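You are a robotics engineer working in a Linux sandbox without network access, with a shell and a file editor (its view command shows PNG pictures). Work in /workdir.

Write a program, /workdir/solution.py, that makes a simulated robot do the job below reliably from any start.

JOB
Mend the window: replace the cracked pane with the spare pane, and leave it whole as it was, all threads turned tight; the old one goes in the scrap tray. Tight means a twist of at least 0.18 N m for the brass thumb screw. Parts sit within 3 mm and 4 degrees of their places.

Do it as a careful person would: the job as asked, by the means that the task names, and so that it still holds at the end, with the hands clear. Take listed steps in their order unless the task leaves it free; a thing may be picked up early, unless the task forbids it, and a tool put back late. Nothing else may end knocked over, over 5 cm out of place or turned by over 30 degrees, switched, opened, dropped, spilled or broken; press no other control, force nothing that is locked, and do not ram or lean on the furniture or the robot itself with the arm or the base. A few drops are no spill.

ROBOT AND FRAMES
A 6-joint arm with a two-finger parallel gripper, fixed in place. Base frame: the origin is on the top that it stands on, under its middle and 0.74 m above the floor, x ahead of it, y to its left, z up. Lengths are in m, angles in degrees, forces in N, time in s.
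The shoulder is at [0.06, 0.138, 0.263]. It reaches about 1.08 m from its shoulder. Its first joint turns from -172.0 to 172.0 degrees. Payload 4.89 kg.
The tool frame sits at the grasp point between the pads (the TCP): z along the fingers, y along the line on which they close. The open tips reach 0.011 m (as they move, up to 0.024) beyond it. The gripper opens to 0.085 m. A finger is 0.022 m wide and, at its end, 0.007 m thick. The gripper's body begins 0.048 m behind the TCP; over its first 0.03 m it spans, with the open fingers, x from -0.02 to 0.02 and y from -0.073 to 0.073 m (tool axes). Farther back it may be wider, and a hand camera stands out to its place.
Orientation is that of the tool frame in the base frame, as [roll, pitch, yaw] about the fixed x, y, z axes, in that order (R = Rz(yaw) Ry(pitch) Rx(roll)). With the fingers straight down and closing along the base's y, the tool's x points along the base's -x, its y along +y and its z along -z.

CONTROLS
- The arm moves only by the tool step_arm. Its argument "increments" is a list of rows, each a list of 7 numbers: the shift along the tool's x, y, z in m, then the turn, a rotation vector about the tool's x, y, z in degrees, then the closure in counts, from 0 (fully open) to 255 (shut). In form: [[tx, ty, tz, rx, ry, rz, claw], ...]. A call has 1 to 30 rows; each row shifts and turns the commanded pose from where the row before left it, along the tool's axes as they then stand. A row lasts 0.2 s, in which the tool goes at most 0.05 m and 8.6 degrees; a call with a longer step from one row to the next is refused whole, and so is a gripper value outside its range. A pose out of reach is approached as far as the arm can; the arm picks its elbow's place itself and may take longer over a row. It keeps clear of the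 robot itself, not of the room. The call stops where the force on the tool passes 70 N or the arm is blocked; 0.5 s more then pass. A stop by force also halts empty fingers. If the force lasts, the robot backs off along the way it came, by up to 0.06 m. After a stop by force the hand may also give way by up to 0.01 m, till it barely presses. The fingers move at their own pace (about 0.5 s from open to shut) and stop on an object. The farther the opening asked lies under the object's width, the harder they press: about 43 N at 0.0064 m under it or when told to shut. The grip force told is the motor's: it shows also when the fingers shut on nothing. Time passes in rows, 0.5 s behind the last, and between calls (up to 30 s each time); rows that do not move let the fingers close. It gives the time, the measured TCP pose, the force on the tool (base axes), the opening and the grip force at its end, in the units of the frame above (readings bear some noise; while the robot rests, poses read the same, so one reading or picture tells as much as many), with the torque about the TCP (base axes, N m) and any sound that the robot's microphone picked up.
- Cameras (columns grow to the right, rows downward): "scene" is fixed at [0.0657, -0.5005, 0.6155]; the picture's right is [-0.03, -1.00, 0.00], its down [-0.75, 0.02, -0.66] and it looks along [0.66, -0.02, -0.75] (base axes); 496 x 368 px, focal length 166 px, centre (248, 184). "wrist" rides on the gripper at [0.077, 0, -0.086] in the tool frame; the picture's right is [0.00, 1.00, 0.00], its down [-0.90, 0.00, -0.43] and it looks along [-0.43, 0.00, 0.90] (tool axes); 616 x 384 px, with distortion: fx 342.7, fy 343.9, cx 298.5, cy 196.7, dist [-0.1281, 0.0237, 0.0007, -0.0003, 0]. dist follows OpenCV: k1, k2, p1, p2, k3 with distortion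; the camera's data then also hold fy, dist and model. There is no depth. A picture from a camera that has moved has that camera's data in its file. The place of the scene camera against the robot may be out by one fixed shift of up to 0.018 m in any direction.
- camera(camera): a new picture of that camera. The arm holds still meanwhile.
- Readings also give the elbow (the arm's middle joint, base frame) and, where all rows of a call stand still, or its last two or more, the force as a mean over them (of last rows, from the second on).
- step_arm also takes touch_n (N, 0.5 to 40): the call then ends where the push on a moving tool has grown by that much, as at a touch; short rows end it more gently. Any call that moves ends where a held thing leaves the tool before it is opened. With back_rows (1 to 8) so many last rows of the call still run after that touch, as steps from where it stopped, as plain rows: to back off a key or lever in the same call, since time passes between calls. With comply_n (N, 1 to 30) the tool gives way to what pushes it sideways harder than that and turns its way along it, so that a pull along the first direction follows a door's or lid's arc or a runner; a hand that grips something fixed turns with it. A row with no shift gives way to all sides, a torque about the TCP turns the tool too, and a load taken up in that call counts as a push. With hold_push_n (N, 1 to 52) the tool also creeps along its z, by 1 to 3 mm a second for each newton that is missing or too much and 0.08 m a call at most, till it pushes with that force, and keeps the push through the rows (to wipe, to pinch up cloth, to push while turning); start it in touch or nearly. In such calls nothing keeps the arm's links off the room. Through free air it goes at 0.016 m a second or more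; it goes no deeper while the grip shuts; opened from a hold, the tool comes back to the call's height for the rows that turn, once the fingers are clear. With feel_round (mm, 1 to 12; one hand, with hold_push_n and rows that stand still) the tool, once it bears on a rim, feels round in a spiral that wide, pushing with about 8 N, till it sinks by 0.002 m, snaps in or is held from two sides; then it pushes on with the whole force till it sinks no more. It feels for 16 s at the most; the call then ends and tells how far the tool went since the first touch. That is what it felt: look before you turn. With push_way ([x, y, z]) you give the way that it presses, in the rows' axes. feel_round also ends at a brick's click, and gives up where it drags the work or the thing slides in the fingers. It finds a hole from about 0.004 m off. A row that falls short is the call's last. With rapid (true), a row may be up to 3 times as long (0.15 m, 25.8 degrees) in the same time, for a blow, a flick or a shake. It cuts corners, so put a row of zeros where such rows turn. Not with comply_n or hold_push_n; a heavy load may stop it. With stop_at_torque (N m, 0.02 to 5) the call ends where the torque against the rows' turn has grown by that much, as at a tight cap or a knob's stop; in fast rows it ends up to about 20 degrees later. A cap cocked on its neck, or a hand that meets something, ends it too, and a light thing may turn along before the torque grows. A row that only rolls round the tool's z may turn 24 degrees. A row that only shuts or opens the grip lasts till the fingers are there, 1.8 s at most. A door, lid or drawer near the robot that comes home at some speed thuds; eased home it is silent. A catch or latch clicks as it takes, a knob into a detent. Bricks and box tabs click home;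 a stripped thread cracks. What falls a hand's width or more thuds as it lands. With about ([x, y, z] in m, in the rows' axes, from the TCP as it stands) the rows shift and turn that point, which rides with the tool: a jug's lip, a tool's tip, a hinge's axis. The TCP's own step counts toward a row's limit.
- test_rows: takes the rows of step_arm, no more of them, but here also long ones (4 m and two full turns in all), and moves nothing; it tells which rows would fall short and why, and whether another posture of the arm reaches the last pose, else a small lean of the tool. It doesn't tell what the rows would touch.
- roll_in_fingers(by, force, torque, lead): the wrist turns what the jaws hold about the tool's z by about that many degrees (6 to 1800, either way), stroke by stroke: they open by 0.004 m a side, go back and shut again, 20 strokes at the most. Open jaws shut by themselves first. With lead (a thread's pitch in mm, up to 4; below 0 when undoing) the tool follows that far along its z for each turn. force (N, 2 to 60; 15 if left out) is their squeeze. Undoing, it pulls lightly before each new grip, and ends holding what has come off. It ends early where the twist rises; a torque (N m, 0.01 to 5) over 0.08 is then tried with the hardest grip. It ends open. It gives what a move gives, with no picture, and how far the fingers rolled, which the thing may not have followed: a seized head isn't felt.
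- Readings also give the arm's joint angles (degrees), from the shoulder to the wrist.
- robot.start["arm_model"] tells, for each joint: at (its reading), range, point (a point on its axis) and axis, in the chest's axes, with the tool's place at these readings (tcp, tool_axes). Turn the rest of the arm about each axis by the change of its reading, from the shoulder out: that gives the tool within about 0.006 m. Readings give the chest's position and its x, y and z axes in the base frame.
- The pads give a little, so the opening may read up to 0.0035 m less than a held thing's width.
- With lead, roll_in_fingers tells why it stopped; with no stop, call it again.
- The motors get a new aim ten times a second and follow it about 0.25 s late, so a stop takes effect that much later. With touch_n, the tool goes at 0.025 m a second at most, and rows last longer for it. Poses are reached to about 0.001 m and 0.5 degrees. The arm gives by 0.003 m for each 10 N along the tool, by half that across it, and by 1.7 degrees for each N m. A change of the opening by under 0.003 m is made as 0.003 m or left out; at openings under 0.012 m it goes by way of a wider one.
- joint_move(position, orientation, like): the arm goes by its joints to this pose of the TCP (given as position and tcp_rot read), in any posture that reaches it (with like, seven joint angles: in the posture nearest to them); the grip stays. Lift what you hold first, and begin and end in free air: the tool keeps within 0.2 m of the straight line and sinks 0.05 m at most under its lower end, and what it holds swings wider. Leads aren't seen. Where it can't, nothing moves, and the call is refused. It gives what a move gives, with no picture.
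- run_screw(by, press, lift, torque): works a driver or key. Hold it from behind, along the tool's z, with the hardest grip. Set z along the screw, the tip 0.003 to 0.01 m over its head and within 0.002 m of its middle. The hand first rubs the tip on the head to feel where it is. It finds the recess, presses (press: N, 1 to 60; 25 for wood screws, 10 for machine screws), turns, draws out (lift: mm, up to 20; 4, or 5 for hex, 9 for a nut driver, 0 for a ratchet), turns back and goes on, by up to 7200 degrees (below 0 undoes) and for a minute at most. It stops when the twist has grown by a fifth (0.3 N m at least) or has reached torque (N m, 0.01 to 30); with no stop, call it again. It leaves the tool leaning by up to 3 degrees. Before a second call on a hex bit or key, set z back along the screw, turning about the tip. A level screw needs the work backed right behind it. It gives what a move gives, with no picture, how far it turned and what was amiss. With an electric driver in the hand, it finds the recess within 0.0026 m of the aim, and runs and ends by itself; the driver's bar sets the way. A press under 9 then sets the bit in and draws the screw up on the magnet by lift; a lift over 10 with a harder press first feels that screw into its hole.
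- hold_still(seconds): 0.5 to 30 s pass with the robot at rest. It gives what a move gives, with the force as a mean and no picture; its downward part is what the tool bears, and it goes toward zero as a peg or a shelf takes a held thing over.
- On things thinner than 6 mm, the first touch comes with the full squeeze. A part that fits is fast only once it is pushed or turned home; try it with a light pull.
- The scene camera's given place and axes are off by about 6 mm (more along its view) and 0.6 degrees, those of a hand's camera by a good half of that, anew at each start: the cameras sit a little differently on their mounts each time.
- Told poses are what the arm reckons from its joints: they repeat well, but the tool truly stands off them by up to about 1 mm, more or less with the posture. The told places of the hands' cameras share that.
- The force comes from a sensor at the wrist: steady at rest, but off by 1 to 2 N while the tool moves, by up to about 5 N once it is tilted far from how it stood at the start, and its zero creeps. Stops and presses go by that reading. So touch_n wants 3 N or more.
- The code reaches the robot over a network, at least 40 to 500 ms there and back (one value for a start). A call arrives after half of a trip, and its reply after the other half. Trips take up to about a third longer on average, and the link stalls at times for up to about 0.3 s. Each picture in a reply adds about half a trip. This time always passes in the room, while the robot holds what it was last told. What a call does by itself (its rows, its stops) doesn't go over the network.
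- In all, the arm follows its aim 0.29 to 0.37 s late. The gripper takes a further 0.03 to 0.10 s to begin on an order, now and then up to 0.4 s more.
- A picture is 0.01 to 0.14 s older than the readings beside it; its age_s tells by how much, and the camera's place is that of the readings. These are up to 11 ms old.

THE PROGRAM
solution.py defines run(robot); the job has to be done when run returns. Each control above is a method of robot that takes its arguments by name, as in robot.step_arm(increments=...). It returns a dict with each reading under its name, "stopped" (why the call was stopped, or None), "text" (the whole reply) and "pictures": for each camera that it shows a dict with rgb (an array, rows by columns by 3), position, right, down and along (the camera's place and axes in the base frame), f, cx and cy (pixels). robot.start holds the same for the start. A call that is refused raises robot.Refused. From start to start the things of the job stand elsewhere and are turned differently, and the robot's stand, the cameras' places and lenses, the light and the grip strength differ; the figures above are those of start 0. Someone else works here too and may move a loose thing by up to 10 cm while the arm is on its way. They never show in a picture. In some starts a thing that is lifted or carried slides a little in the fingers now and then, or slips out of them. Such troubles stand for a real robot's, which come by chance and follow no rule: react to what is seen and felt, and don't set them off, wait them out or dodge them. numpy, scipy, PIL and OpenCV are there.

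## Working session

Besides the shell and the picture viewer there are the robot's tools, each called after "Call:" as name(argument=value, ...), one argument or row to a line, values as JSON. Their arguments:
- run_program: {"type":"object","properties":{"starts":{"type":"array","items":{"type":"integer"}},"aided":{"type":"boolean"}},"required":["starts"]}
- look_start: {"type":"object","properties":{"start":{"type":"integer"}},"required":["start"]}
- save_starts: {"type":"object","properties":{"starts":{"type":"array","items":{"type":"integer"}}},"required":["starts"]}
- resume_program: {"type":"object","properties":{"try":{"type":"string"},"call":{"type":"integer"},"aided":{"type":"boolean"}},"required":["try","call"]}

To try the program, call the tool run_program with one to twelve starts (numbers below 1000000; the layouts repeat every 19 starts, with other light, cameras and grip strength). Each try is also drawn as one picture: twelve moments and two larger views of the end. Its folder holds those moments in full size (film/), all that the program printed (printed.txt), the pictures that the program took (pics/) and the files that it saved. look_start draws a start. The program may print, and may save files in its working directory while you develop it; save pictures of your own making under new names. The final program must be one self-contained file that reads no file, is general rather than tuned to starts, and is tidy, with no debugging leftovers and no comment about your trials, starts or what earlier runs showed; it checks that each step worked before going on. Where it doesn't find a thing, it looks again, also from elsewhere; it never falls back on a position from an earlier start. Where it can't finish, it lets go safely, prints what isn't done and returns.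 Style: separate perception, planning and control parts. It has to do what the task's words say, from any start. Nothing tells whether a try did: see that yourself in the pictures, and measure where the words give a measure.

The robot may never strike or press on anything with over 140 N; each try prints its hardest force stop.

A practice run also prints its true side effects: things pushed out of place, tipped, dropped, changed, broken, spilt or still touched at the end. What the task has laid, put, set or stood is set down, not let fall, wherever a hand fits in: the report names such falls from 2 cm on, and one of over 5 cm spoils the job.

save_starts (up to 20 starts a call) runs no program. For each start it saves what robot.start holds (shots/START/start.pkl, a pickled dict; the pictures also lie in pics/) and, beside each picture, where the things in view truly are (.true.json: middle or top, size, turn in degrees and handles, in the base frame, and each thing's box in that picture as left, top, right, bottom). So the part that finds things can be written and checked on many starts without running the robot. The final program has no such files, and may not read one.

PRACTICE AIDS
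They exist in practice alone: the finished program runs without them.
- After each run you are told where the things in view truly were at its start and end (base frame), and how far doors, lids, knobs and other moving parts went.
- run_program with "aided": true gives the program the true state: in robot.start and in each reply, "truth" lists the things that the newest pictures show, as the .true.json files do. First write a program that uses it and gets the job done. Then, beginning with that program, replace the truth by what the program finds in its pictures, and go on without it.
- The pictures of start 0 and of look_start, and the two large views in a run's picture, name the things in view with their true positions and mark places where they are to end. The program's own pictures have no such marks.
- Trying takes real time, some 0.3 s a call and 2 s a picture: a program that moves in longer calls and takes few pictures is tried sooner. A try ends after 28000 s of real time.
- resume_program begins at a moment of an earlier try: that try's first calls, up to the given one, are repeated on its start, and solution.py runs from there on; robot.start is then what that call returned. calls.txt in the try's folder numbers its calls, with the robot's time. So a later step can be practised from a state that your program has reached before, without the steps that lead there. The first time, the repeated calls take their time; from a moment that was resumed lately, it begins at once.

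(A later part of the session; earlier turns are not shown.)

View /workdir/pics/sheet0.png

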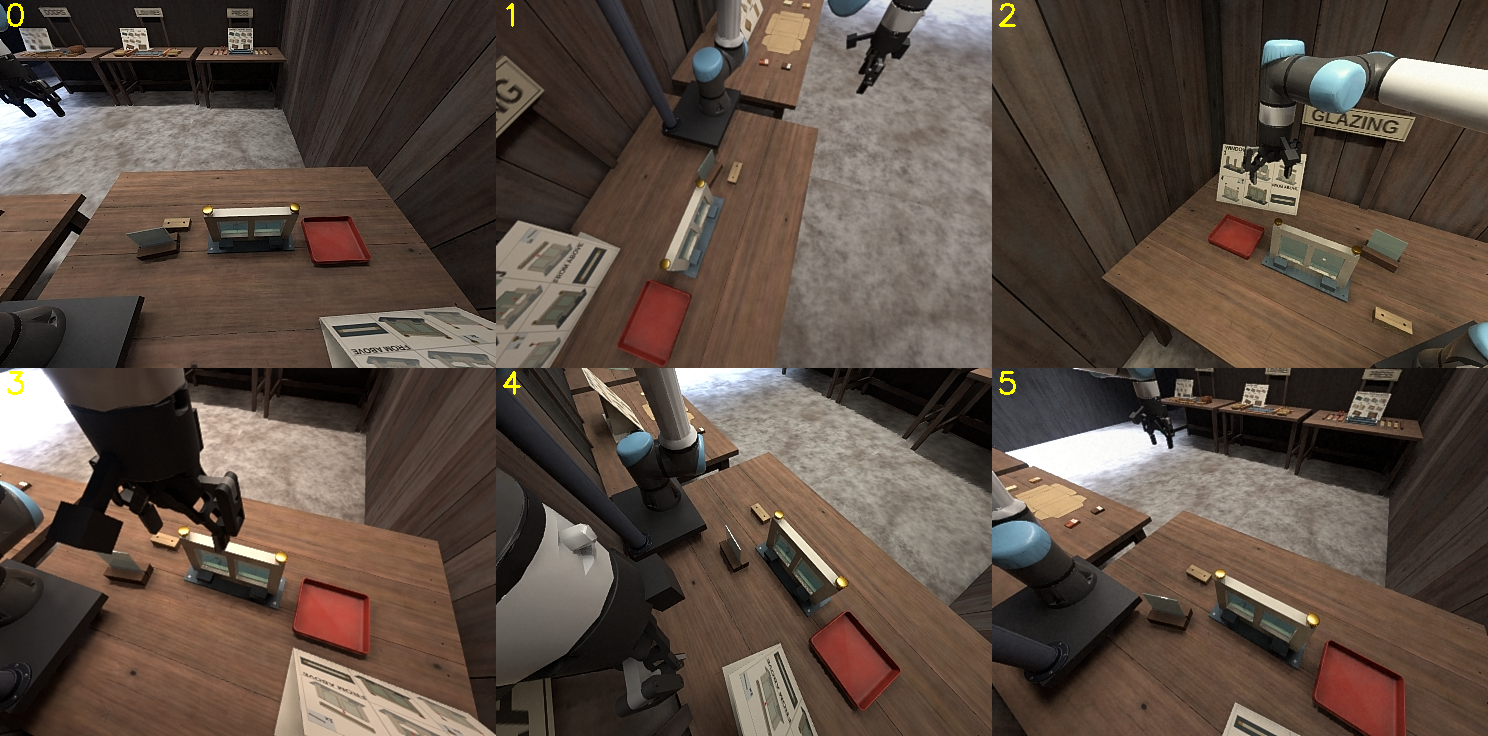

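View /workdir/pics/sheet1.png

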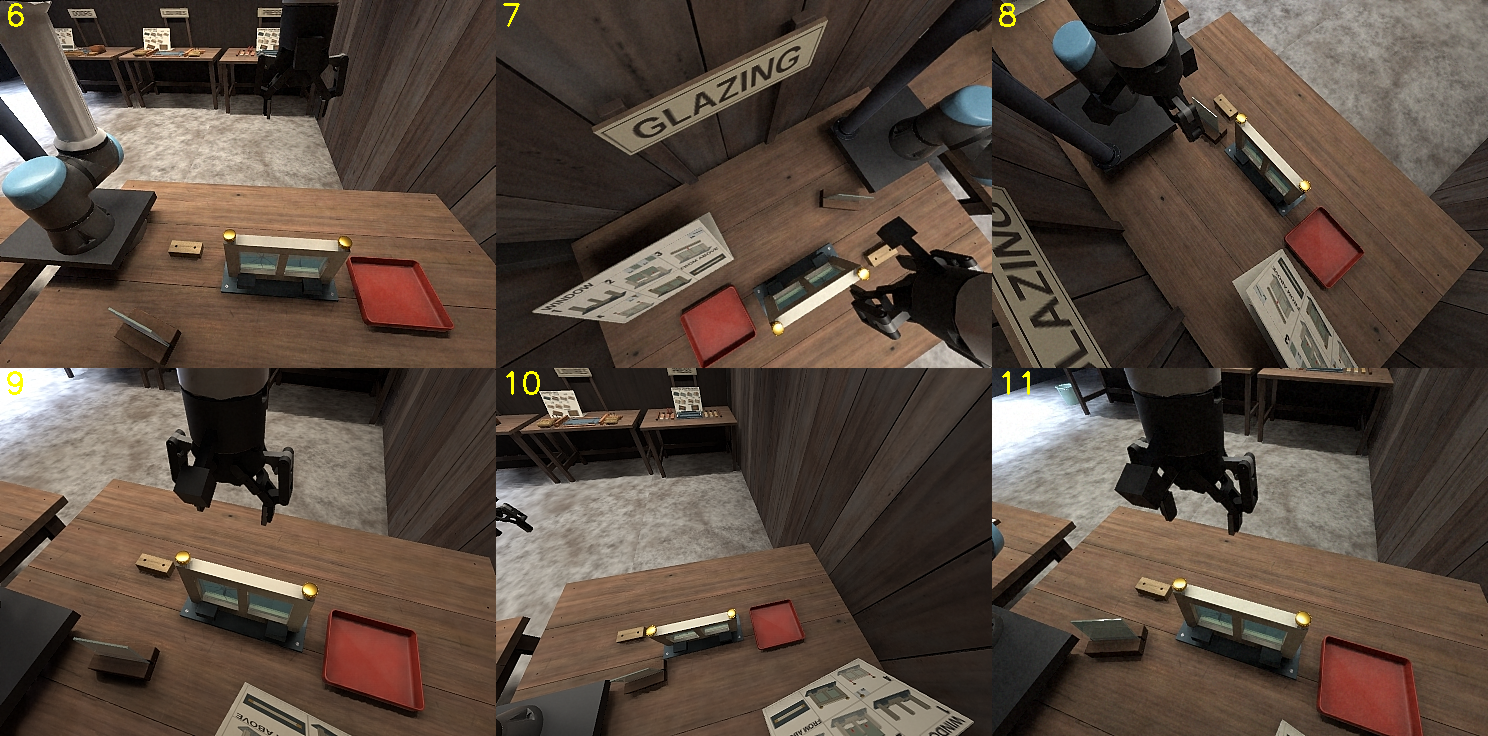

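View /workdir/pics/sheet2.png

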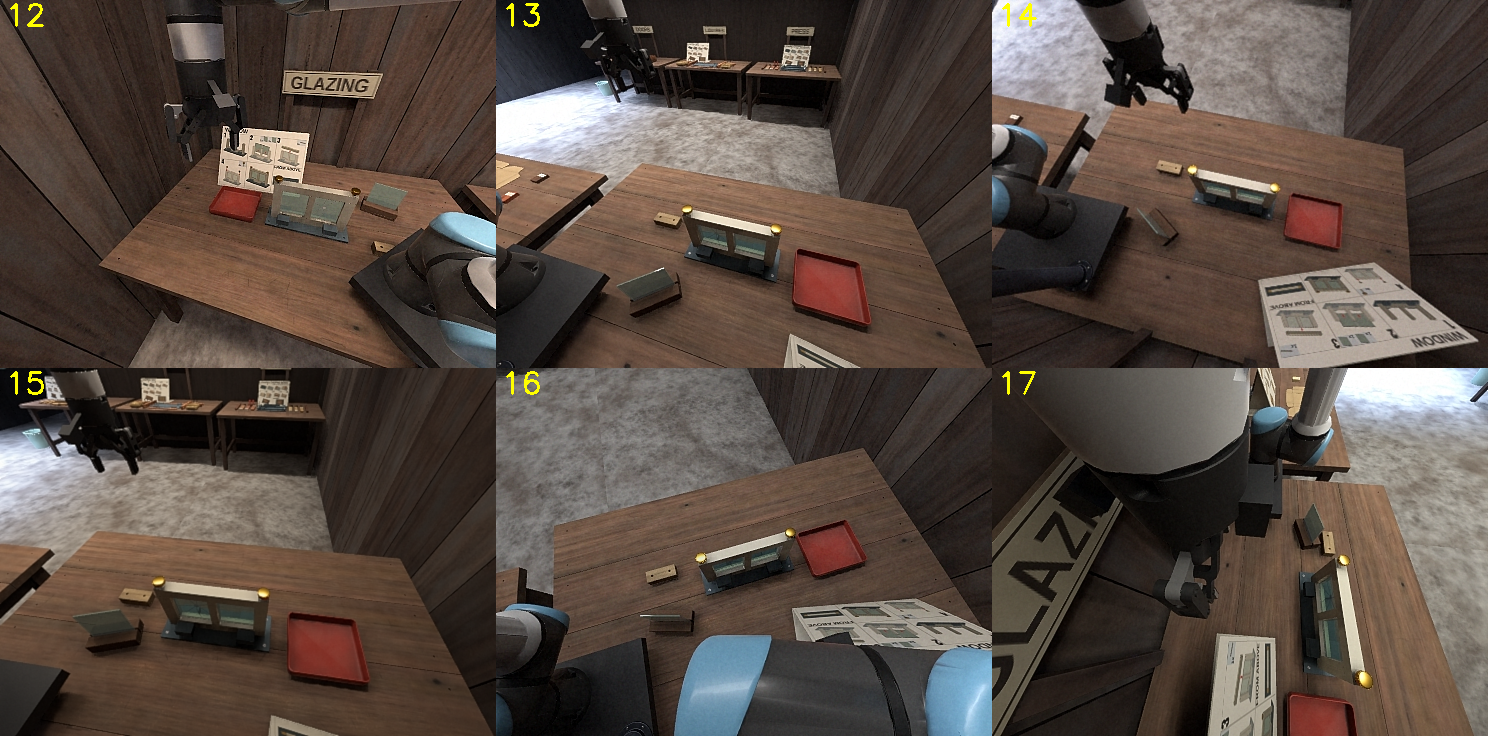

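```bash
mkdir -p /workdir/dev; cd /workdir; cat > dev/base.py <<'E'
import numpy as np, cv2, pickle
from scipy.spatial.transform import Rotation as Rot
def unit(v):
    v=np.asarray(v,float); return v/np.linalg.norm(v)
def down(yaw, tilt=0., side=0.):
    """tool x heading = yaw (deg), tilt about tool y, side about tool x"""
    c,s=np.cos(np.radians(yaw)),np.sin(np.radians(yaw))
    R=np.array([[c,s,0],[s,-c,0],[0,0,-1.]])
    return R@Rot.from_euler('y',tilt,degrees=True).as_matrix()@Rot.from_euler('x',side,degrees=True).as_matrix()
class Arm:
    def __init__(s,robot):
        s.r=robot; s.take(robot.start); s.claw=0 if s.last['finger_gap']>0.08 else 255; s.sync(); s.n=0
    def take(s,d):
        s.last=d
        if 'position' in d:
            s.p=np.array(d['position']); s.R=Rot.from_euler('xyz',d['tcp_rot'],degrees=True).as_matrix()
        return d
    def sync(s): s.cp=s.p.copy(); s.cR=s.R.copy()
    def rows(s,p,R,step=0.04,turn=8.,claw=None):
        p=np.asarray(p,float); rv=Rot.from_matrix(s.cR.T@R).as_rotvec()
        n=int(max(1,np.ceil(np.linalg.norm(p-s.cp)/step),np.ceil(np.degrees(np.linalg.norm(rv))/turn)))
        out=[];Rk=s.cR
        for k in range(n):
            out.append([*map(float,Rk.T@(p-s.cp)/n),*map(float,np.degrees(rv)/n),s.claw]); Rk=Rk@Rot.from_rotvec(rv/n).as_matrix()
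        return out
    def go(s,p,R=None,step=0.04,turn=8.,claw=None,**k):
        R=s.cR if R is None else R
        if claw is not None: s.claw=claw
        rows=s.rows(p,R,step,turn)
        for i in range(0,len(rows),30):
            d=s.take(s.r.step_arm(increments=rows[i:i+30],**k))
            if d['stopped']:
                print('STOP',d['stopped']); s.sync(); return d
        s.cp=np.array(p,float); s.cR=R
        return d
    def grip(s,claw,n=1):
        s.claw=claw
        return s.take(s.r.step_arm(increments=[[0,0,0,0,0,0,claw]]*n))
    def show(s,tag=''):
        d=s.last; print(tag,'t',d['clock'],'p',d['position'],'err',np.round((s.p-s.cp)*1000,1),'rot',d['tcp_rot'],'F',d['force'],'T',d['ft_torque'],'gap',d['finger_gap'],d['gripper_force'],'j',d['joint angles'],d['stopped'])
    def pic(s,name,cam='wrist'):
        d=s.r.camera(camera=cam); pickle.dump((d,s.last),open(f'{name}.pkl','wb')); return d
E
cat > dev/x1.py <<'E'
def run(robot):
    a=Arm(robot)
    print(robot.start.get('truth'))
    a.go([0.5,-0.25,0.38],down(180)); a.show(); print(a.last['text']); print(a.last.keys(), a.last.get('pictures',{}).keys())
    a.go([0.30,-0.5,0.36],down(180)); a.show(); d=a.pic('a'); print(d['text'],d.keys()); print(d['truth'])
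    a.go([0.33,-0.22,0.25],down(180)); a.show(); d=a.pic('b'); print(d['truth'])
    a.go([0.34,-0.39,0.26],down(180)); a.show(); a.pic('c')
    a.go([0.42,-0.45,0.30],down(90)); a.show(); a.pic('d')
    a.go([0.42,-0.5,0.22],down(0,-20)); a.show(); a.pic('e')
    a.go([0.42,-0.5,0.30],down(0,-20)); 
    a.go([0.36,-0.8,0.25],down(0,0)); a.show(); d=a.pic('f'); print(d['truth'])
    a.go([0.26,-0.88,0.22],down(-10,-35)); a.show(); d=a.pic('g'); print(d['truth'])
    a.pic('h','scene')
E
cat dev/base.py dev/x1.py > solution.py
```

```text
(no output)
```

Call:
run_program(
  starts=[0],
  aided=true,
)

```text
start 0: the program ran to its end; ended at 28 s after 17 calls; force stops 0; side effects: none; picture: runs/003_start0/film.png
truly, at the start (base frame, m): glass pane middle [0.34, -0.58, 0.103], turned 90.0 degrees; spare pane middle [0.314, -0.188, 0.076], turned 100.0 degrees; sash head rail middle [0.34, -0.52, 0.177], turned 90.0 degrees; brass thumb screw middle [0.34, -0.649, 0.185], turned 90.0 degrees; brass thumb screw middle [0.34, -0.391, 0.185], turned 90.0 degrees; cracked pane middle [0.34, -0.46, 0.103], turned 90.0 degrees; tray top [0.32, -0.83, 0.004], turned 90.0 degrees
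truly, at the end (base frame, m): glass pane middle [0.34, -0.58, 0.103], turned 90.0 degrees; sash head rail middle [0.34, -0.52, 0.177], turned 90.0 degrees; tray top [0.32, -0.83, 0.004], turned 90.0 degrees; scrap tray middle [0.32, -0.83, 0.018], turned 90.0 degrees; window sash leaflet middle [0.0, -0.92, 0.133], turned 91.0 degrees
 pane', 'centre': [0.314, -0.188, 0.076], 'size': [0.11, 0.004, 0.128], 'yaw': 100.0, 'tilt': 1, 'foot_top_z': [0.012, 0.141]}, {'name': 'sash head rail', 'centre': [0.34, -0.52, 0.177], 'size': [0.286, 0.028, 0.03], 'yaw': 90.0, 'tilt': 0, 'foot_top_z': [0.162, 0.192]}, {'name': 'brass thumb screw', 'centre': [0.34, -0.649, 0.185], 'size': [0.028, 0.028, 0.057], 'yaw': 90.0, 'tilt': 0, 'foot_top_z': [0.156, 0.213]}, {'name': 'brass thumb screw', 'centre': [0.34, -0.391, 0.185], 'size': [0.028, 0.028, 0.057], 'yaw': 90.0, 'tilt': 0, 'foot_top_z': [0.156, 0.213]}, {'name': 'cracked pane', 'centre': [0.34, -0.46, 0.103], 'size': [0.11, 0.004, 0.128], 'yaw': 90.0, 'tilt': 0, 'foot_top_z': [0.039, 0.168]}, {'name': 'tray', 'top': [0.32, -0.83, 0.004], 'size': [0.194, 0.164], 'yaw': 90.0}, {'name': 'scrap tray', 'centre': [0.32, -0.83, 0.018], 'size': [0.2, 0.17, 0.035], 'yaw': 90.0, 'tilt': 0, 'foot_top_z': [0.0, 0.035]}, {'name': 'window sash leaflet', 'centre': [0.0, -0.92, 0.133], 'size': [0.42, 0.193, 0.265], 'yaw': 91.0, 'tilt': 0, 'foot_top_z': [0.0, 0.265]}]
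 t 26.9 p [0.3182, -0.8323, 0.2372] err [58.2 47.7 17.2] rot [-179.4, 14.5, -3.8] F [0.1, -0.4, 0.0] T [0.04, 0.03, 0.02] gap 0.0852 0.1 j [-77.8, 73.7, 0.0, 1.9, 70.9, 103.8, 106.6] None
[{'name': 'glass pane', 'centre': [0.34, -0.58, 0.103], 'size': [0.11, 0.004, 0.128], 'yaw': 90.0, 'tilt': 0, 'foot_top_z': [0.039, 0.168]}, {'name': 'spare pane', 'centre': [0.314, -0.188, 0.076], 'size': [0.11, 0.004, 0.128], 'yaw': 100.0, 'tilt': 1, 'foot_top_z': [0.012, 0.141]}, {'name': 'sash head rail', 'centre': [0.34, -0.52, 0.177], 'size': [0.286, 0.028, 0.03], 'yaw': 90.0, 'tilt': 0, 'foot_top_z': [0.162, 0.192]}, {'name': 'brass thumb screw', 'centre': [0.34, -0.649, 0.185], 'size': [0.028, 0.028, 0.057], 'yaw': 90.0, 'tilt': 0, 'foot_top_z': [0.156, 0.213]}, {'name': 'brass thumb screw', 'centre': [0.34, -0.391, 0.185], 'size': [0.028, 0.028, 0.057], 'yaw': 90.0, 'tilt': 0, 'foot_top_z': [0.156, 0.213]}, {'name': 'cracked pane', 'centre': [0.34, -0.46, 0.103], 'size': [0.11, 0.004, 0.128], 'yaw': 90.0, 'tilt': 0, 'foot_top_z': [0.039, 0.168]}, {'name': 'tray', 'top': [0.32, -0.83, 0.004], 'size': [0.194, 0.164], 'yaw': 90.0}, {'name': 'scrap tray', 'centre': [0.32, -0.83, 0.018], 'size': [0.2, 0.17, 0.035], 'yaw': 90.0, 'tilt': 0, 'foot_top_z': [0.0, 0.035]}, {'name': 'window sash leaflet', 'centre': [0.0, -0.92, 0.133], 'size': [0.42, 0.193, 0.265], 'yaw': 91.0, 'tilt': 0, 'foot_top_z': [0.0, 0.265]}]
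```

```bash
cd /workdir/runs/003_start0; ls . pics film; cut -c1-400 printed.txt; cat calls.txt | cut -c1-200; grep -o "{'name': '[a-z ]*'[^}]*}" printed.txt | sed 's/, .box.*//' | sort | uniq -c
```

```text
.:
a.pkl
b.pkl
c.pkl
calls.txt
d.pkl
e.pkl
f.pkl
film
film.png
g.pkl
h.pkl
pics
printed.txt
solution.py

film:
00_0s.png
01_6s.png
02_6s.png
03_12s.png
04_12s.png
05_20s.png
06_20s.png
07_25s.png
08_25s.png
09_28s.png
10_28s.png
11_28s.png

pics:
000_scene.json
000_scene.png
000_wrist.json
000_wrist.png
004_wrist.json
004_wrist.png
006_wrist.json
006_wrist.png
009_wrist.json
009_wrist.png
011_wrist.json
011_wrist.png
014_wrist.json
014_wrist.png
017_wrist.json
017_wrist.png
020_wrist.json
020_wrist.png
021_scene.json
021_scene.png
[{'name': 'glass pane', 'centre': [0.34, -0.58, 0.103], 'size': [0.11, 0.004, 0.128], 'yaw': 90.0, 'tilt': 0, 'foot_top_z': [0.039, 0.168]}, {'name': 'spare pane', 'centre': [0.314, -0.188, 0.076], 'size': [0.11, 0.004, 0.128], 'yaw': 100.0, 'tilt': 1, 'foot_top_z': [0.012, 0.141]}, {'name': 'sash head rail', 'centre': [0.34, -0.52, 0.177], 'size': [0.286, 0.028, 0.03], 'yaw': 90.0, 'tilt': 0, 'fo
 t 3.0 p [0.5011, -0.2506, 0.3801] err [ 1.1 -0.6  0.1] rot [179.8, 0.0, 180.0] F [0.7, 0.5, 0.2] T [-0.08, 0.12, 0.0] gap 0.0852 0.1 j [-45.0, 0.4, 0.0, 99.2, 99.5, 89.8, -45.0] None
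clock: 3.0
position: [0.5011, -0.2506, 0.3801]
tcp_rot: [179.8, 0.0, 180.0]
force: [0.7, 0.5, 0.2]
ft_torque: [-0.08, 0.12, 0.0]
finger_gap: 0.0852
gripper_force: 0.1
joint angles: [-45.0, 0.4, 0.0, 99.2, 99.5, 89.8, -45.0]
elbow: [0.067, 0.0029, 0.6882]
joints allow a turn about the tool's z of: [220.0, -130.0]
chest position: [-0.0001, 0.0001, 0.263]
chest axes: [[1.0, -0.0001, 0.0], [0.0001, 1.0, 0.0], [0.0, 0.0, 1.0]]
dict_keys(['stopped', 'text', 'clock', 'position', 'tcp_rot', 'force', 'ft_torque', 'finger_gap', 'gripper_force', 'joint angles', 'elbow', "joints allow a turn about the tool's z of", 'chest position', 'chest axes', 'truth', 'pictures']) dict_keys([])
 t 5.9 p [0.3004, -0.5002, 0.3601] err [ 0.4 -0.2  0.1] rot [179.8, 0.1, 180.0] F [0.8, 0.5, 0.2] T [-0.07, 0.15, 0.0] gap 0.0852 0.0 j [-78.3, 7.6, 0.0, 94.5, 101.9, 89.9, -78.4] None
taken dict_keys(['stopped', 'text', 'taken', 'truth', 'pictures'])
[{'name': 'glass pane', 'centre': [0.34, -0.58, 0.103], 'size': [0.11, 0.004, 0.128], 'yaw': 90.0, 'tilt': 0, 'foot_top_z': [0.039, 0.168]}, {'name': 'spare pane', 'centre': [0.314, -0.188, 0.076], 'size': [0.11, 0.004, 0.128], 'yaw': 100.0, 'tilt': 1, 'foot_top_z': [0.012, 0.141]}, {'name': 'sash head rail', 'centre': [0.34, -0.52, 0.177], 'size': [0.286, 0.028, 0.03], 'yaw': 90.0, 'tilt': 0, 'fo
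 t 9.2 p [0.3301, -0.2195, 0.2498] err [ 0.1  0.5 -0.2] rot [-179.9, -0.1, 180.0] F [-0.2, -0.2, 0.3] T [0.02, -0.02, 0.02] gap 0.0852 0.0 j [-61.7, -17.7, 0.0, 134.4, 116.7, 90.1, -61.7] None
[{'name': 'glass pane', 'centre': [0.34, -0.58, 0.103], 'size': [0.11, 0.004, 0.128], 'yaw': 90.0, 'tilt': 0, 'foot_top_z': [0.039, 0.168]}, {'name': 'spare pane', 'centre': [0.314, -0.188, 0.076], 'size': [0.11, 0.004, 0.128], 'yaw': 100.0, 'tilt': 1, 'foot_top_z': [0.012, 0.141]}, {'name': 'sash head rail', 'centre': [0.34, -0.52, 0.177], 'size': [0.286, 0.028, 0.03], 'yaw': 90.0, 'tilt': 0, 'fo
 t 11.8 p [0.3402, -0.3906, 0.2605] err [ 0.2 -0.6  0.5] rot [179.8, 0.0, 180.0] F [0.3, 0.6, 0.1] T [-0.09, 0.07, 0.0] gap 0.0852 0.1 j [-70.5, 2.2, 0.0, 115.9, 117.9, 90.0, -70.6] None
 t 15.9 p [0.4208, -0.4499, 0.2995] err [ 0.8  0.1 -0.5] rot [-179.8, -0.2, 90.1] F [0.6, 0.5, -0.1] T [-0.07, 0.1, 0.0] gap 0.0852 0.1 j [-64.7, 12.8, 0.0, 97.4, 109.9, 90.1, 25.2] None
 t 20.0 p [0.4204, -0.5004, 0.22] err [ 0.4 -0.4  0. ] rot [179.8, 20.1, -0.2] F [0.5, 0.1, 0.0] T [-0.05, 0.08, 0.03] gap 0.0852 0.0 j [-60.0, 28.6, 0.0, 87.2, 105.6, 107.4, 121.8] None
 t 24.6 p [0.36, -0.7999, 0.2497] err [ 0.   0.1 -0.3] rot [-179.9, 0.2, -0.1] F [0.6, 0.4, 0.0] T [-0.06, 0.1, 0.0] gap 0.0852 0.1 j [-78.4, 56.1, 0.0, 35.1, 91.0, 90.2, 101.7] None
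[{'name': 'glass pane', 'centre': [0.34, -0.58, 0.103], 'size': [0.11, 0.004, 0.128], 'yaw': 90.0, 'tilt': 0, 'foot_top_z': [0.039, 0.168]}, {'name': 'spare pane', 'centre': [0.314, -0.188, 0.076], 'size': [0.11, 0.004, 0.128], 'yaw': 100.0, 'tilt': 1, 'foot_top_z': [0.012, 0.141]}, {'name': 'sash head rail', 'centre': [0.34, -0.52, 0.177], 'size': [0.286, 0.028, 0.03], 'yaw': 90.0, 'tilt': 0, 'fo
 t 26.9 p [0.3182, -0.8323, 0.2372] err [58.2 47.7 17.2] rot [-179.4, 14.5, -3.8] F [0.1, -0.4, 0.0] T [0.04, 0.03, 0.02] gap 0.0852 0.1 j [-77.8, 73.7, 0.0, 1.9, 70.9, 103.8, 106.6] None
[{'name': 'glass pane', 'centre': [0.34, -0.58, 0.103], 'size': [0.11, 0.004, 0.128], 'yaw': 90.0, 'tilt': 0, 'foot_top_z': [0.039, 0.168]}, {'name': 'spare pane', 'centre': [0.314, -0.188, 0.076], 'size': [0.11, 0.004, 0.128], 'yaw': 100.0, 'tilt': 1, 'foot_top_z': [0.012, 0.141]}, {'name': 'sash head rail', 'centre': [0.34, -0.52, 0.177], 'size': [0.286, 0.028, 0.03], 'yaw': 90.0, 'tilt': 0, 'fo
1 3.0 s step_arm
2 5.9 s step_arm
3 6.3 s camera
4 9.2 s step_arm
5 9.6 s camera
6 11.8 s step_arm
7 12.2 s camera
8 15.9 s step_arm
9 16.3 s camera
10 20.0 s step_arm
11 20.4 s camera
12 22.0 s step_arm
13 24.6 s step_arm
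14 25.0 s camera
15 26.9 s step_arm
16 27.3 s camera
17 27.9 s camera
      5 {'name': 'brass thumb screw', 'centre': [0.34, -0.391, 0.185], 'size': [0.028, 0.028, 0.057], 'yaw': 90.0, 'tilt': 0, 'foot_top_z': [0.156, 0.213]}
      5 {'name': 'brass thumb screw', 'centre': [0.34, -0.649, 0.185], 'size': [0.028, 0.028, 0.057], 'yaw': 90.0, 'tilt': 0, 'foot_top_z': [0.156, 0.213]}
      5 {'name': 'cracked pane', 'centre': [0.34, -0.46, 0.103], 'size': [0.11, 0.004, 0.128], 'yaw': 90.0, 'tilt': 0, 'foot_top_z': [0.039, 0.168]}
      5 {'name': 'glass pane', 'centre': [0.34, -0.58, 0.103], 'size': [0.11, 0.004, 0.128], 'yaw': 90.0, 'tilt': 0, 'foot_top_z': [0.039, 0.168]}
      1 {'name': 'pane holder', 'centre': [0.313, -0.188, 0.02], 'size': [0.13, 0.065, 0.04], 'yaw': 100.0, 'tilt': 0, 'foot_top_z': [0.0, 0.04]}
      5 {'name': 'sash head rail', 'centre': [0.34, -0.52, 0.177], 'size': [0.286, 0.028, 0.03], 'yaw': 90.0, 'tilt': 0, 'foot_top_z': [0.162, 0.192]}
      2 {'name': 'scrap tray', 'centre': [0.32, -0.83, 0.018], 'size': [0.2, 0.17, 0.035], 'yaw': 90.0, 'tilt': 0, 'foot_top_z': [0.0, 0.035]}
      2 {'name': 'screw block', 'centre': [0.4, -0.23, 0.016], 'size': [0.1, 0.04, 0.032], 'yaw': 90.0, 'tilt': 0, 'foot_top_z': [0.0, 0.032]}
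      5 {'name': 'spare pane', 'centre': [0.314, -0.188, 0.076], 'size': [0.11, 0.004, 0.128], 'yaw': 100.0, 'tilt': 1, 'foot_top_z': [0.012, 0.141]}
      5 {'name': 'tray', 'top': [0.32, -0.83, 0.004], 'size': [0.194, 0.164], 'yaw': 90.0}
      2 {'name': 'window sash leaflet', 'centre': [0.0, -0.92, 0.133], 'size': [0.42, 0.193, 0.265], 'yaw': 91.0, 'tilt': 0, 'foot_top_z': [0.0, 0.265]}
```

View /workdir/runs/003_start0/film.png

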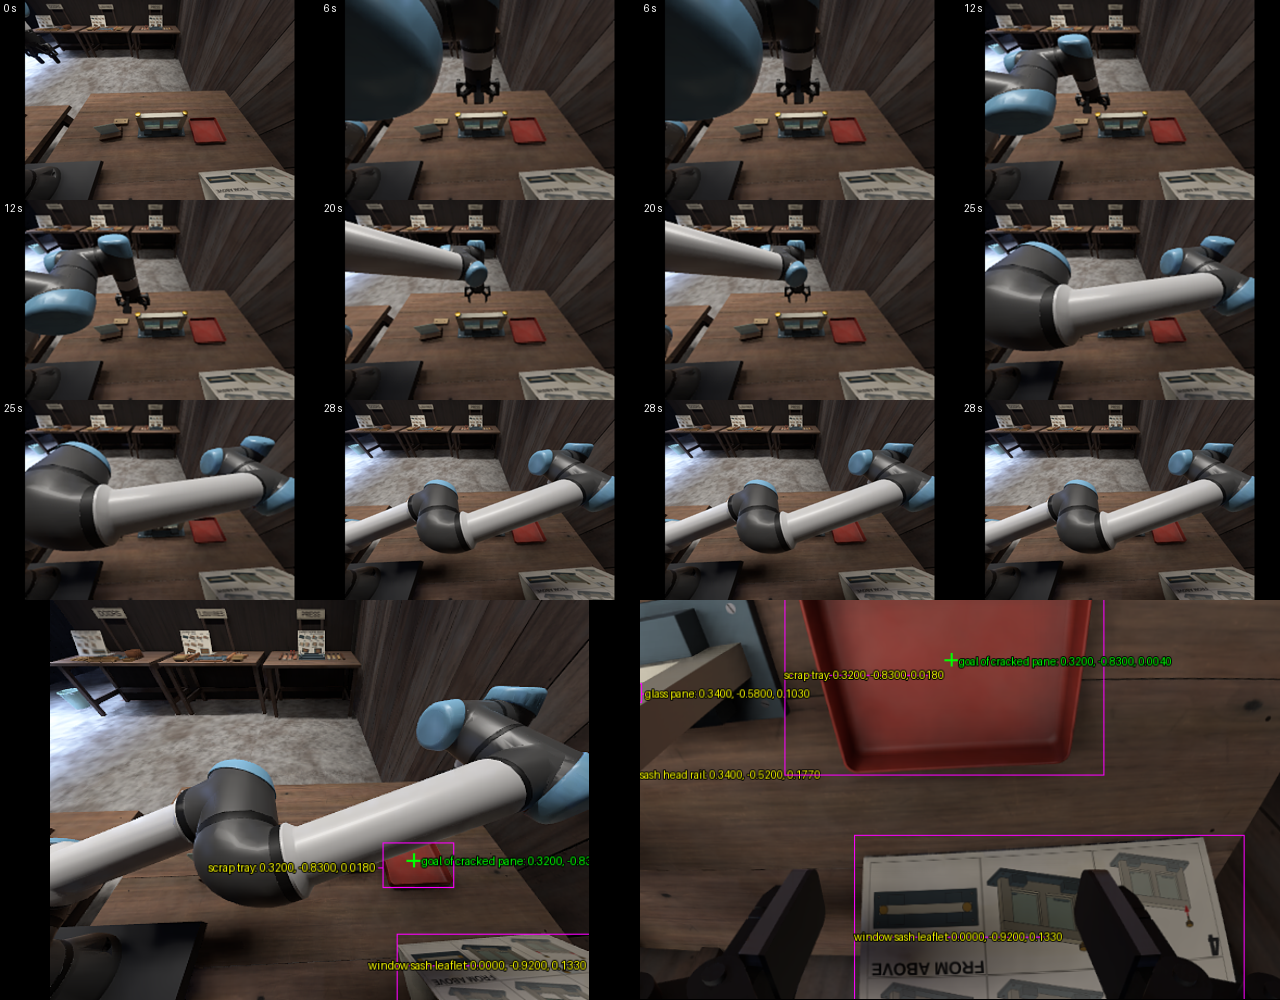

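```bash
cd /workdir; cat > dev/sheet.py <<'E'
import sys,cv2,numpy as np
# sheet.py out cols scale files...
out,cols,sc=sys.argv[1],int(sys.argv[2]),float(sys.argv[3])
ims=[]
for f in sys.argv[4:]:
    im=cv2.imread(f); im=cv2.resize(im,(int(616*sc),int(384*sc)),interpolation=cv2.INTER_CUBIC if sc>1 else cv2.INTER_AREA)
    p=f.split('/'); cv2.putText(im,(p[-3] if len(p)>2 else '')+' '+p[-1][:-4],(3,14),0,0.45,(0,255,255),1); ims.append(im)
while len(ims)%cols: ims.append(ims[0]*0)
cv2.imwrite(out,np.vstack([np.hstack(ims[i:i+cols]) for i in range(0,len(ims),cols)]))
E
python3 dev/sheet.py pics/s.png 2 1.3 runs/003_start0/pics/0{04,06,09,11,14,17}_wrist.png
```

```text
(no output)
```

View /workdir/pics/s.png

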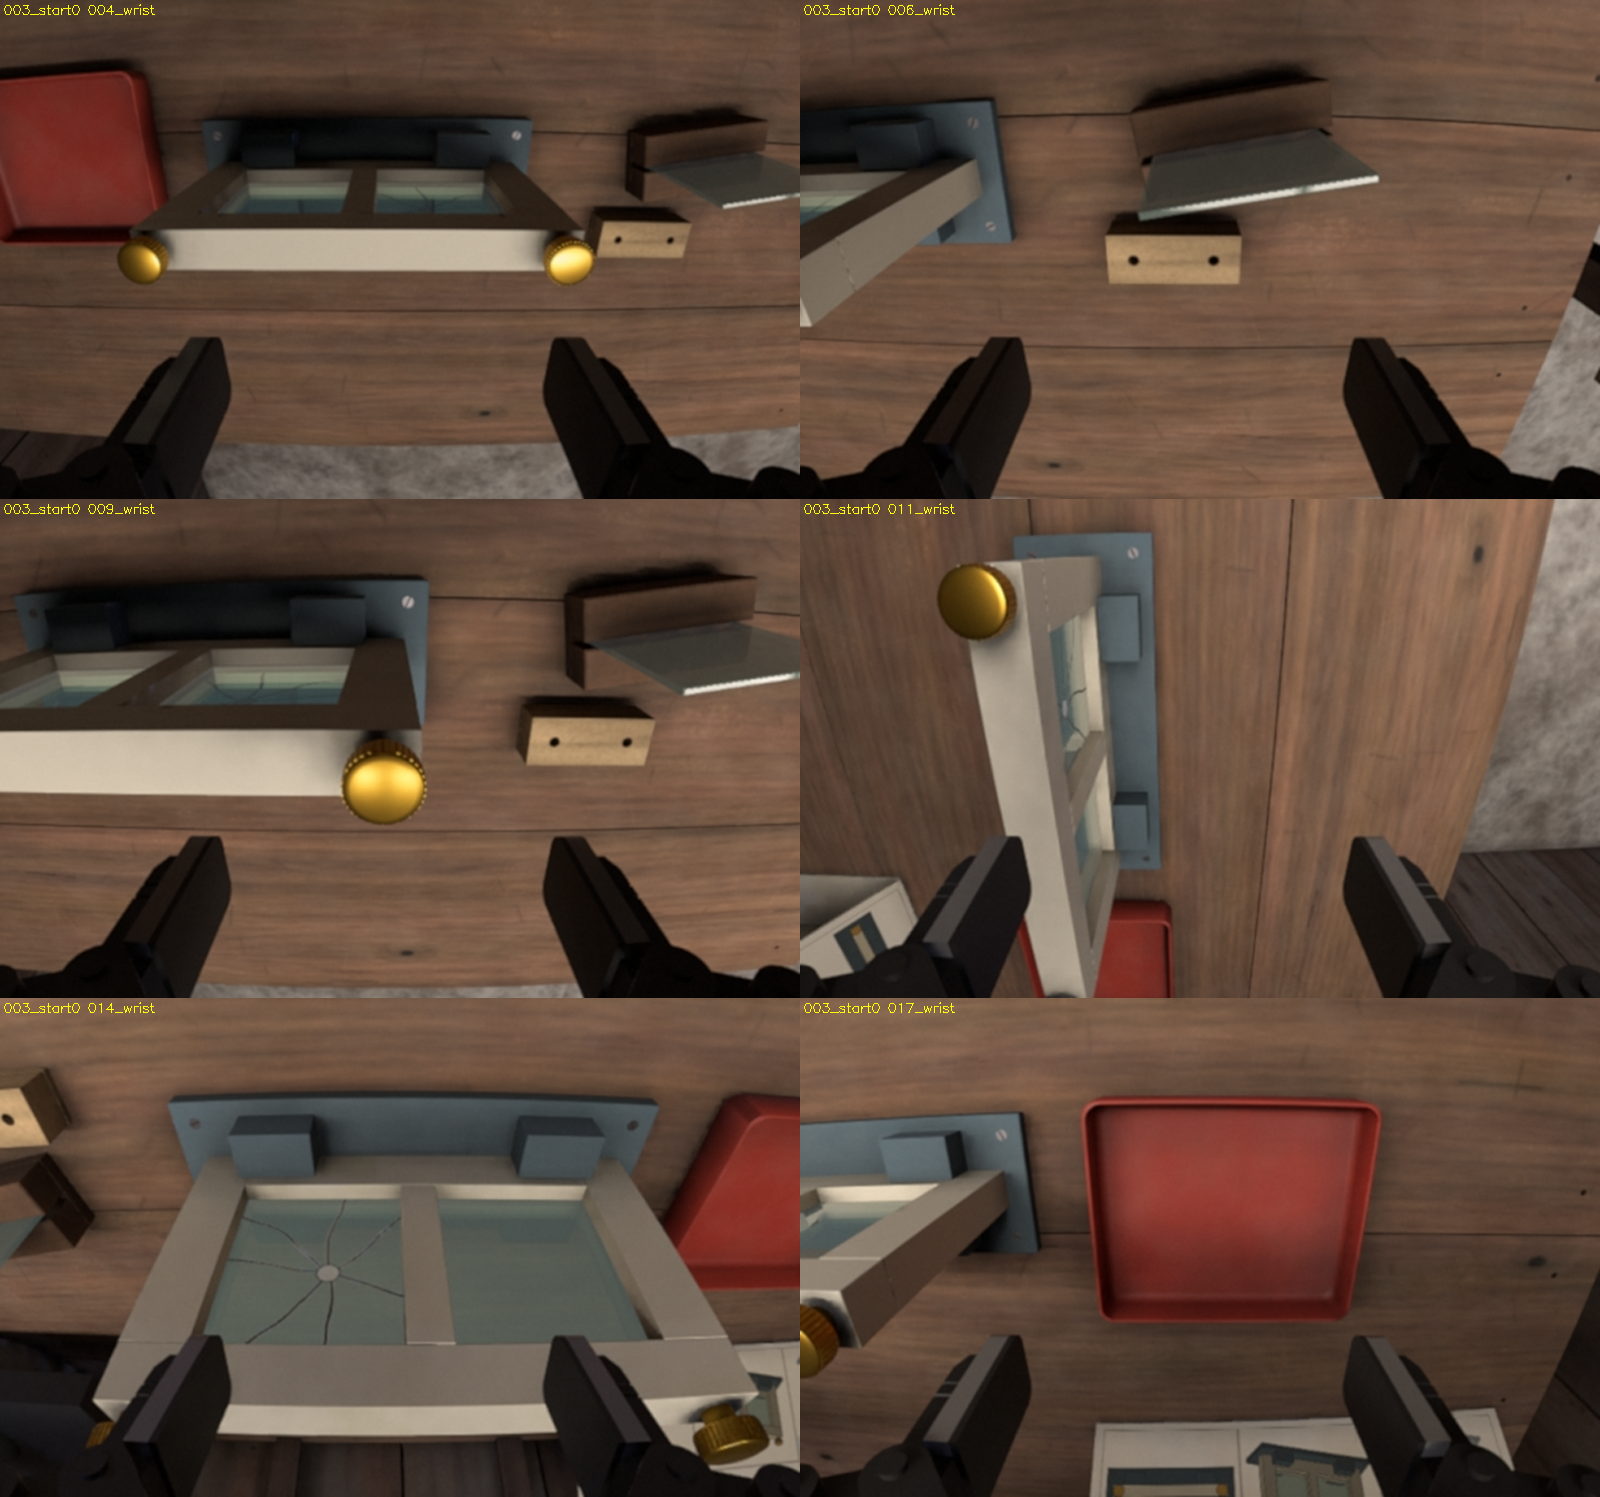

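```bash
cd /workdir; cat >> dev/base.py <<'E'
def tr(d,name):
    return [(t['centre'],t['yaw'],t['tilt'],t['foot_top_z']) for t in d.get('truth',[]) if name in t['name'] and 'centre' in t]
def extra(d):
    skip=('clock','position','tcp_rot','force','ft_torque','finger_gap','gripper_force','joint','elbow','chest')
    return [l for l in d['text'].split('\n') if not l.startswith(skip)]
E
cat > dev/x2.py <<'E'
def run(robot):
    a=Arm(robot)
    a.go([0.5,-0.25,0.38],down(180))
    a.go([0.4,-0.6,0.33],down(90))
    a.go([0.17,-0.80,0.31],down(30,-5)); a.show(); a.pic('g')
    a.go([0.16,-0.86,0.28],down(10,0)); a.show(); a.pic('g')
    a.go([0.34,-0.391,0.3],down(90))
    a.go([0.34,-0.391,0.221],down(90),step=0.02,claw=120); a.show(); a.pic('s0')
    for k in range(6):
        d=a.take(robot.roll_in_fingers(by=-540,lead=-1.0,force=30)); a.show(); print(extra(d))
        d=a.pic('s'); print(tr(d,'brass'))
        if a.last['gripper_force']>5: break
    a.sync(); a.claw=255
    a.go(a.p+[0,0,0.06],step=0.01); a.show();  d=a.pic('s2'); print(tr(d,'brass'))
    a.pic('s3','scene')
E
cat dev/base.py dev/x2.py > solution.py
```

```text
(no output)
```

Call:
run_program(
  starts=[0],
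  aided=true,
)

```text
start 0: the program ran to its end; ended at 377 s after 24 calls; force stops 0; side effects: rg screw1 is still touched; picture: runs/004_start0/film.png
truly, at the start (base frame, m): glass pane middle [0.34, -0.58, 0.103], turned 90.0 degrees; spare pane middle [0.314, -0.188, 0.076], turned 100.0 degrees; sash head rail middle [0.34, -0.52, 0.177], turned 90.0 degrees; brass thumb screw middle [0.34, -0.649, 0.185], turned 90.0 degrees; brass thumb screw middle [0.34, -0.391, 0.185], turned 90.0 degrees; cracked pane middle [0.34, -0.46, 0.103], turned 90.0 degrees; tray top [0.32, -0.83, 0.004], turned 90.0 degrees
truly, at the end (base frame, m): glass pane middle [0.34, -0.58, 0.103], turned 90.0 degrees; spare pane middle [0.314, -0.188, 0.076], turned 100.0 degrees; sash head rail middle [0.34, -0.52, 0.177], turned 90.0 degrees; brass thumb screw middle [0.34, -0.649, 0.185], turned 90.0 degrees; brass thumb screw middle [0.34, -0.391, 0.249], turned -69.0 degrees; cracked pane middle [0.34, -0.46, 0.103], turned 90.0 degrees; tray top [0.32, -0.83, 0.004], turned 90.0 degrees; screw block middle [0.4, -0.23, 0.016], turned 90.0 degrees; pane holder middle [0.313, -0.188, 0.02], turned 100.0 degrees
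 T [0.06, 0.05, 0.0] gap 0.0416 0.1 j [-70.2, 5.4, 0.0, 119.1, 124.5, 90.8, 20.1] None
['mean force: [0.25, -0.39, -0.02]', 'fingers rolled: -540.0', 'strokes: 5']
[([0.34, -0.649, 0.185], 90.0, 0, [0.156, 0.213]), ([0.34, -0.391, 0.186], -90.0, 0, [0.158, 0.215])]
 t 124.1 p [0.3398, -0.3909, 0.2234] err [-0.2  0.1  2.4] rot [-178.7, 0.2, 89.7] F [0.1, -0.2, -0.3] T [0.03, 0.03, 0.01] gap 0.0416 0.0 j [-69.9, 5.4, 0.0, 118.7, 123.9, 91.3, 20.4] None
['mean force: [0.09, -0.37, -0.17]', 'fingers rolled: -540.0', 'strokes: 5']
[([0.34, -0.649, 0.185], 90.0, 0, [0.156, 0.213]), ([0.34, -0.391, 0.188], 91.0, 0, [0.159, 0.216])]
 t 177.9 p [0.34, -0.3912, 0.225] err [ 0.  -0.2  4. ] rot [-178.0, 0.1, 89.4] F [0.2, -0.5, -0.2] T [0.06, 0.05, 0.02] gap 0.0416 0.0 j [-69.6, 5.5, 0.0, 118.2, 123.1, 91.9, 21.0] None
['mean force: [0.34, -0.28, -0.18]', 'fingers rolled: -540.0', 'strokes: 5']
[([0.34, -0.649, 0.185], 90.0, 0, [0.156, 0.213]), ([0.34, -0.391, 0.189], -88.0, 0, [0.161, 0.218])]
 t 241.9 p [0.34, -0.3916, 0.2266] err [ 0.  -0.6  5.6] rot [-178.4, 0.6, 90.4] F [-0.1, -0.3, -0.1] T [0.02, 0.0, 0.0] gap 0.0416 0.0 j [-69.7, 5.1, 0.0, 118.6, 123.8, 91.7, 19.9] None
['mean force: [-0.05, -0.32, -0.26]', 'fingers rolled: -540.0', 'strokes: 6']
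[([0.34, -0.649, 0.185], 90.0, 0, [0.156, 0.213]), ([0.34, -0.391, 0.19], 88.0, 0, [0.162, 0.219])]
 t 290.3 p [0.34, -0.3922, 0.2264] err [ 0.  -1.2  5.4] rot [-178.9, 0.5, 100.6] F [0.7, -0.1, 0.0] T [0.01, 0.1, 0.0] gap 0.0416 0.1 j [-70.0, 5.0, 0.0, 118.8, 124.2, 91.2, 9.4] it turns too hard, or the strokes slip, at about 0.68 N m
['mean force: [0.71, -0.27, -0.06]', 'fingers rolled: -172.0', 'strokes: 6', 'stopped: it turns too hard, or the strokes slip, at about 0.68 N m']
[([0.34, -0.649, 0.185], 90.0, 0, [0.156, 0.213]), ([0.34, -0.391, 0.19], 85.0, 0, [0.162, 0.219])]
 t 372.3 p [0.3398, -0.3907, 0.2284] err [-0.2  0.3  7.4] rot [-179.9, 1.0, 47.1] F [0.5, -0.5, 0.2] T [0.06, 0.09, 0.01] gap 0.042 0.0 j [-70.1, 4.7, 0.0, 119.0, 124.1, 91.0, 62.8] None
['mean force: [0.44, -0.27, 0.1]', 'fingers rolled: -414.0', 'strokes: 8']
[([0.34, -0.649, 0.185], 90.0, 0, [0.156, 0.213]), ([0.34, -0.391, 0.19], -69.0, 0, [0.162, 0.219])]
 t 375.2 p [0.34, -0.3906, 0.2883] err [ 0.2  0.1 -0.1] rot [-179.9, 1.0, 47.2] F [0.8, -0.2, -1.8] T [0.02, 0.14, -0.02] gap 0.0284 43.0 j [-70.1, 0.3, 0.0, 113.5, 114.2, 91.0, 62.8] None
[([0.34, -0.649, 0.185], 90.0, 0, [0.156, 0.213]), ([0.34, -0.391, 0.249], -69.0, 0, [0.221, 0.278])]
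```

```bash
cd /workdir; head -5 runs/004_start0/printed.txt; ls runs/004_start0/pics | grep png; f=(runs/004_start0/pics/*_wrist.png); python3 dev/sheet.py pics/s.png 2 1.2 ${f[1]} ${f[2]} ${f[3]} ${f[-1]}; python3 -c "
import cv2
im=cv2.imread('pics/s.png'); h=im.shape[0]//2; im[:h]=im[:h][::-1,::-1]; cv2.imwrite('pics/s.png',im)"
```

```text
 t 9.5 p [0.1701, -0.7999, 0.3098] err [ 0.1  0.1 -0.2] rot [-179.8, 4.9, 30.1] F [0.6, 0.6, 0.2] T [-0.09, 0.1, 0.02] gap 0.0852 0.0 j [-90.4, 44.5, 0.0, 48.4, 95.2, 94.3, 59.4] None
 t 11.7 p [0.1606, -0.8597, 0.2804] err [0.6 0.3 0.4] rot [-179.8, -0.1, 10.1] F [0.5, 0.4, 0.3] T [-0.06, 0.08, 0.0] gap 0.0852 0.2 j [-92.3, 59.7, 0.0, 23.7, 83.1, 89.9, 77.7] None
 t 17.8 p [0.3412, -0.3911, 0.2198] err [ 1.2 -0.1 -1.2] rot [179.9, -0.1, 89.9] F [0.6, 0.3, 0.5] T [-0.03, 0.1, 0.0] gap 0.0452 0.3 j [-70.5, 5.5, 0.0, 119.4, 124.8, 89.9, 19.6] None
 t 70.0 p [0.3398, -0.3911, 0.2216] err [-0.2 -0.1  0.6] rot [-179.2, 0.2, 89.7] F [0.3, -0.4, 0.1] T [0.06, 0.05, 0.0] gap 0.0416 0.1 j [-70.2, 5.4, 0.0, 119.1, 124.5, 90.8, 20.1] None
['mean force: [0.25, -0.39, -0.02]', 'fingers rolled: -540.0', 'strokes: 5']
000_scene.png
000_wrist.png
005_wrist.png
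008_wrist.png
012_wrist.png
015_wrist.png
018_wrist.png
021_wrist.png
024_wrist.png
027_wrist.png
030_wrist.png
032_wrist.png
033_scene.png
```

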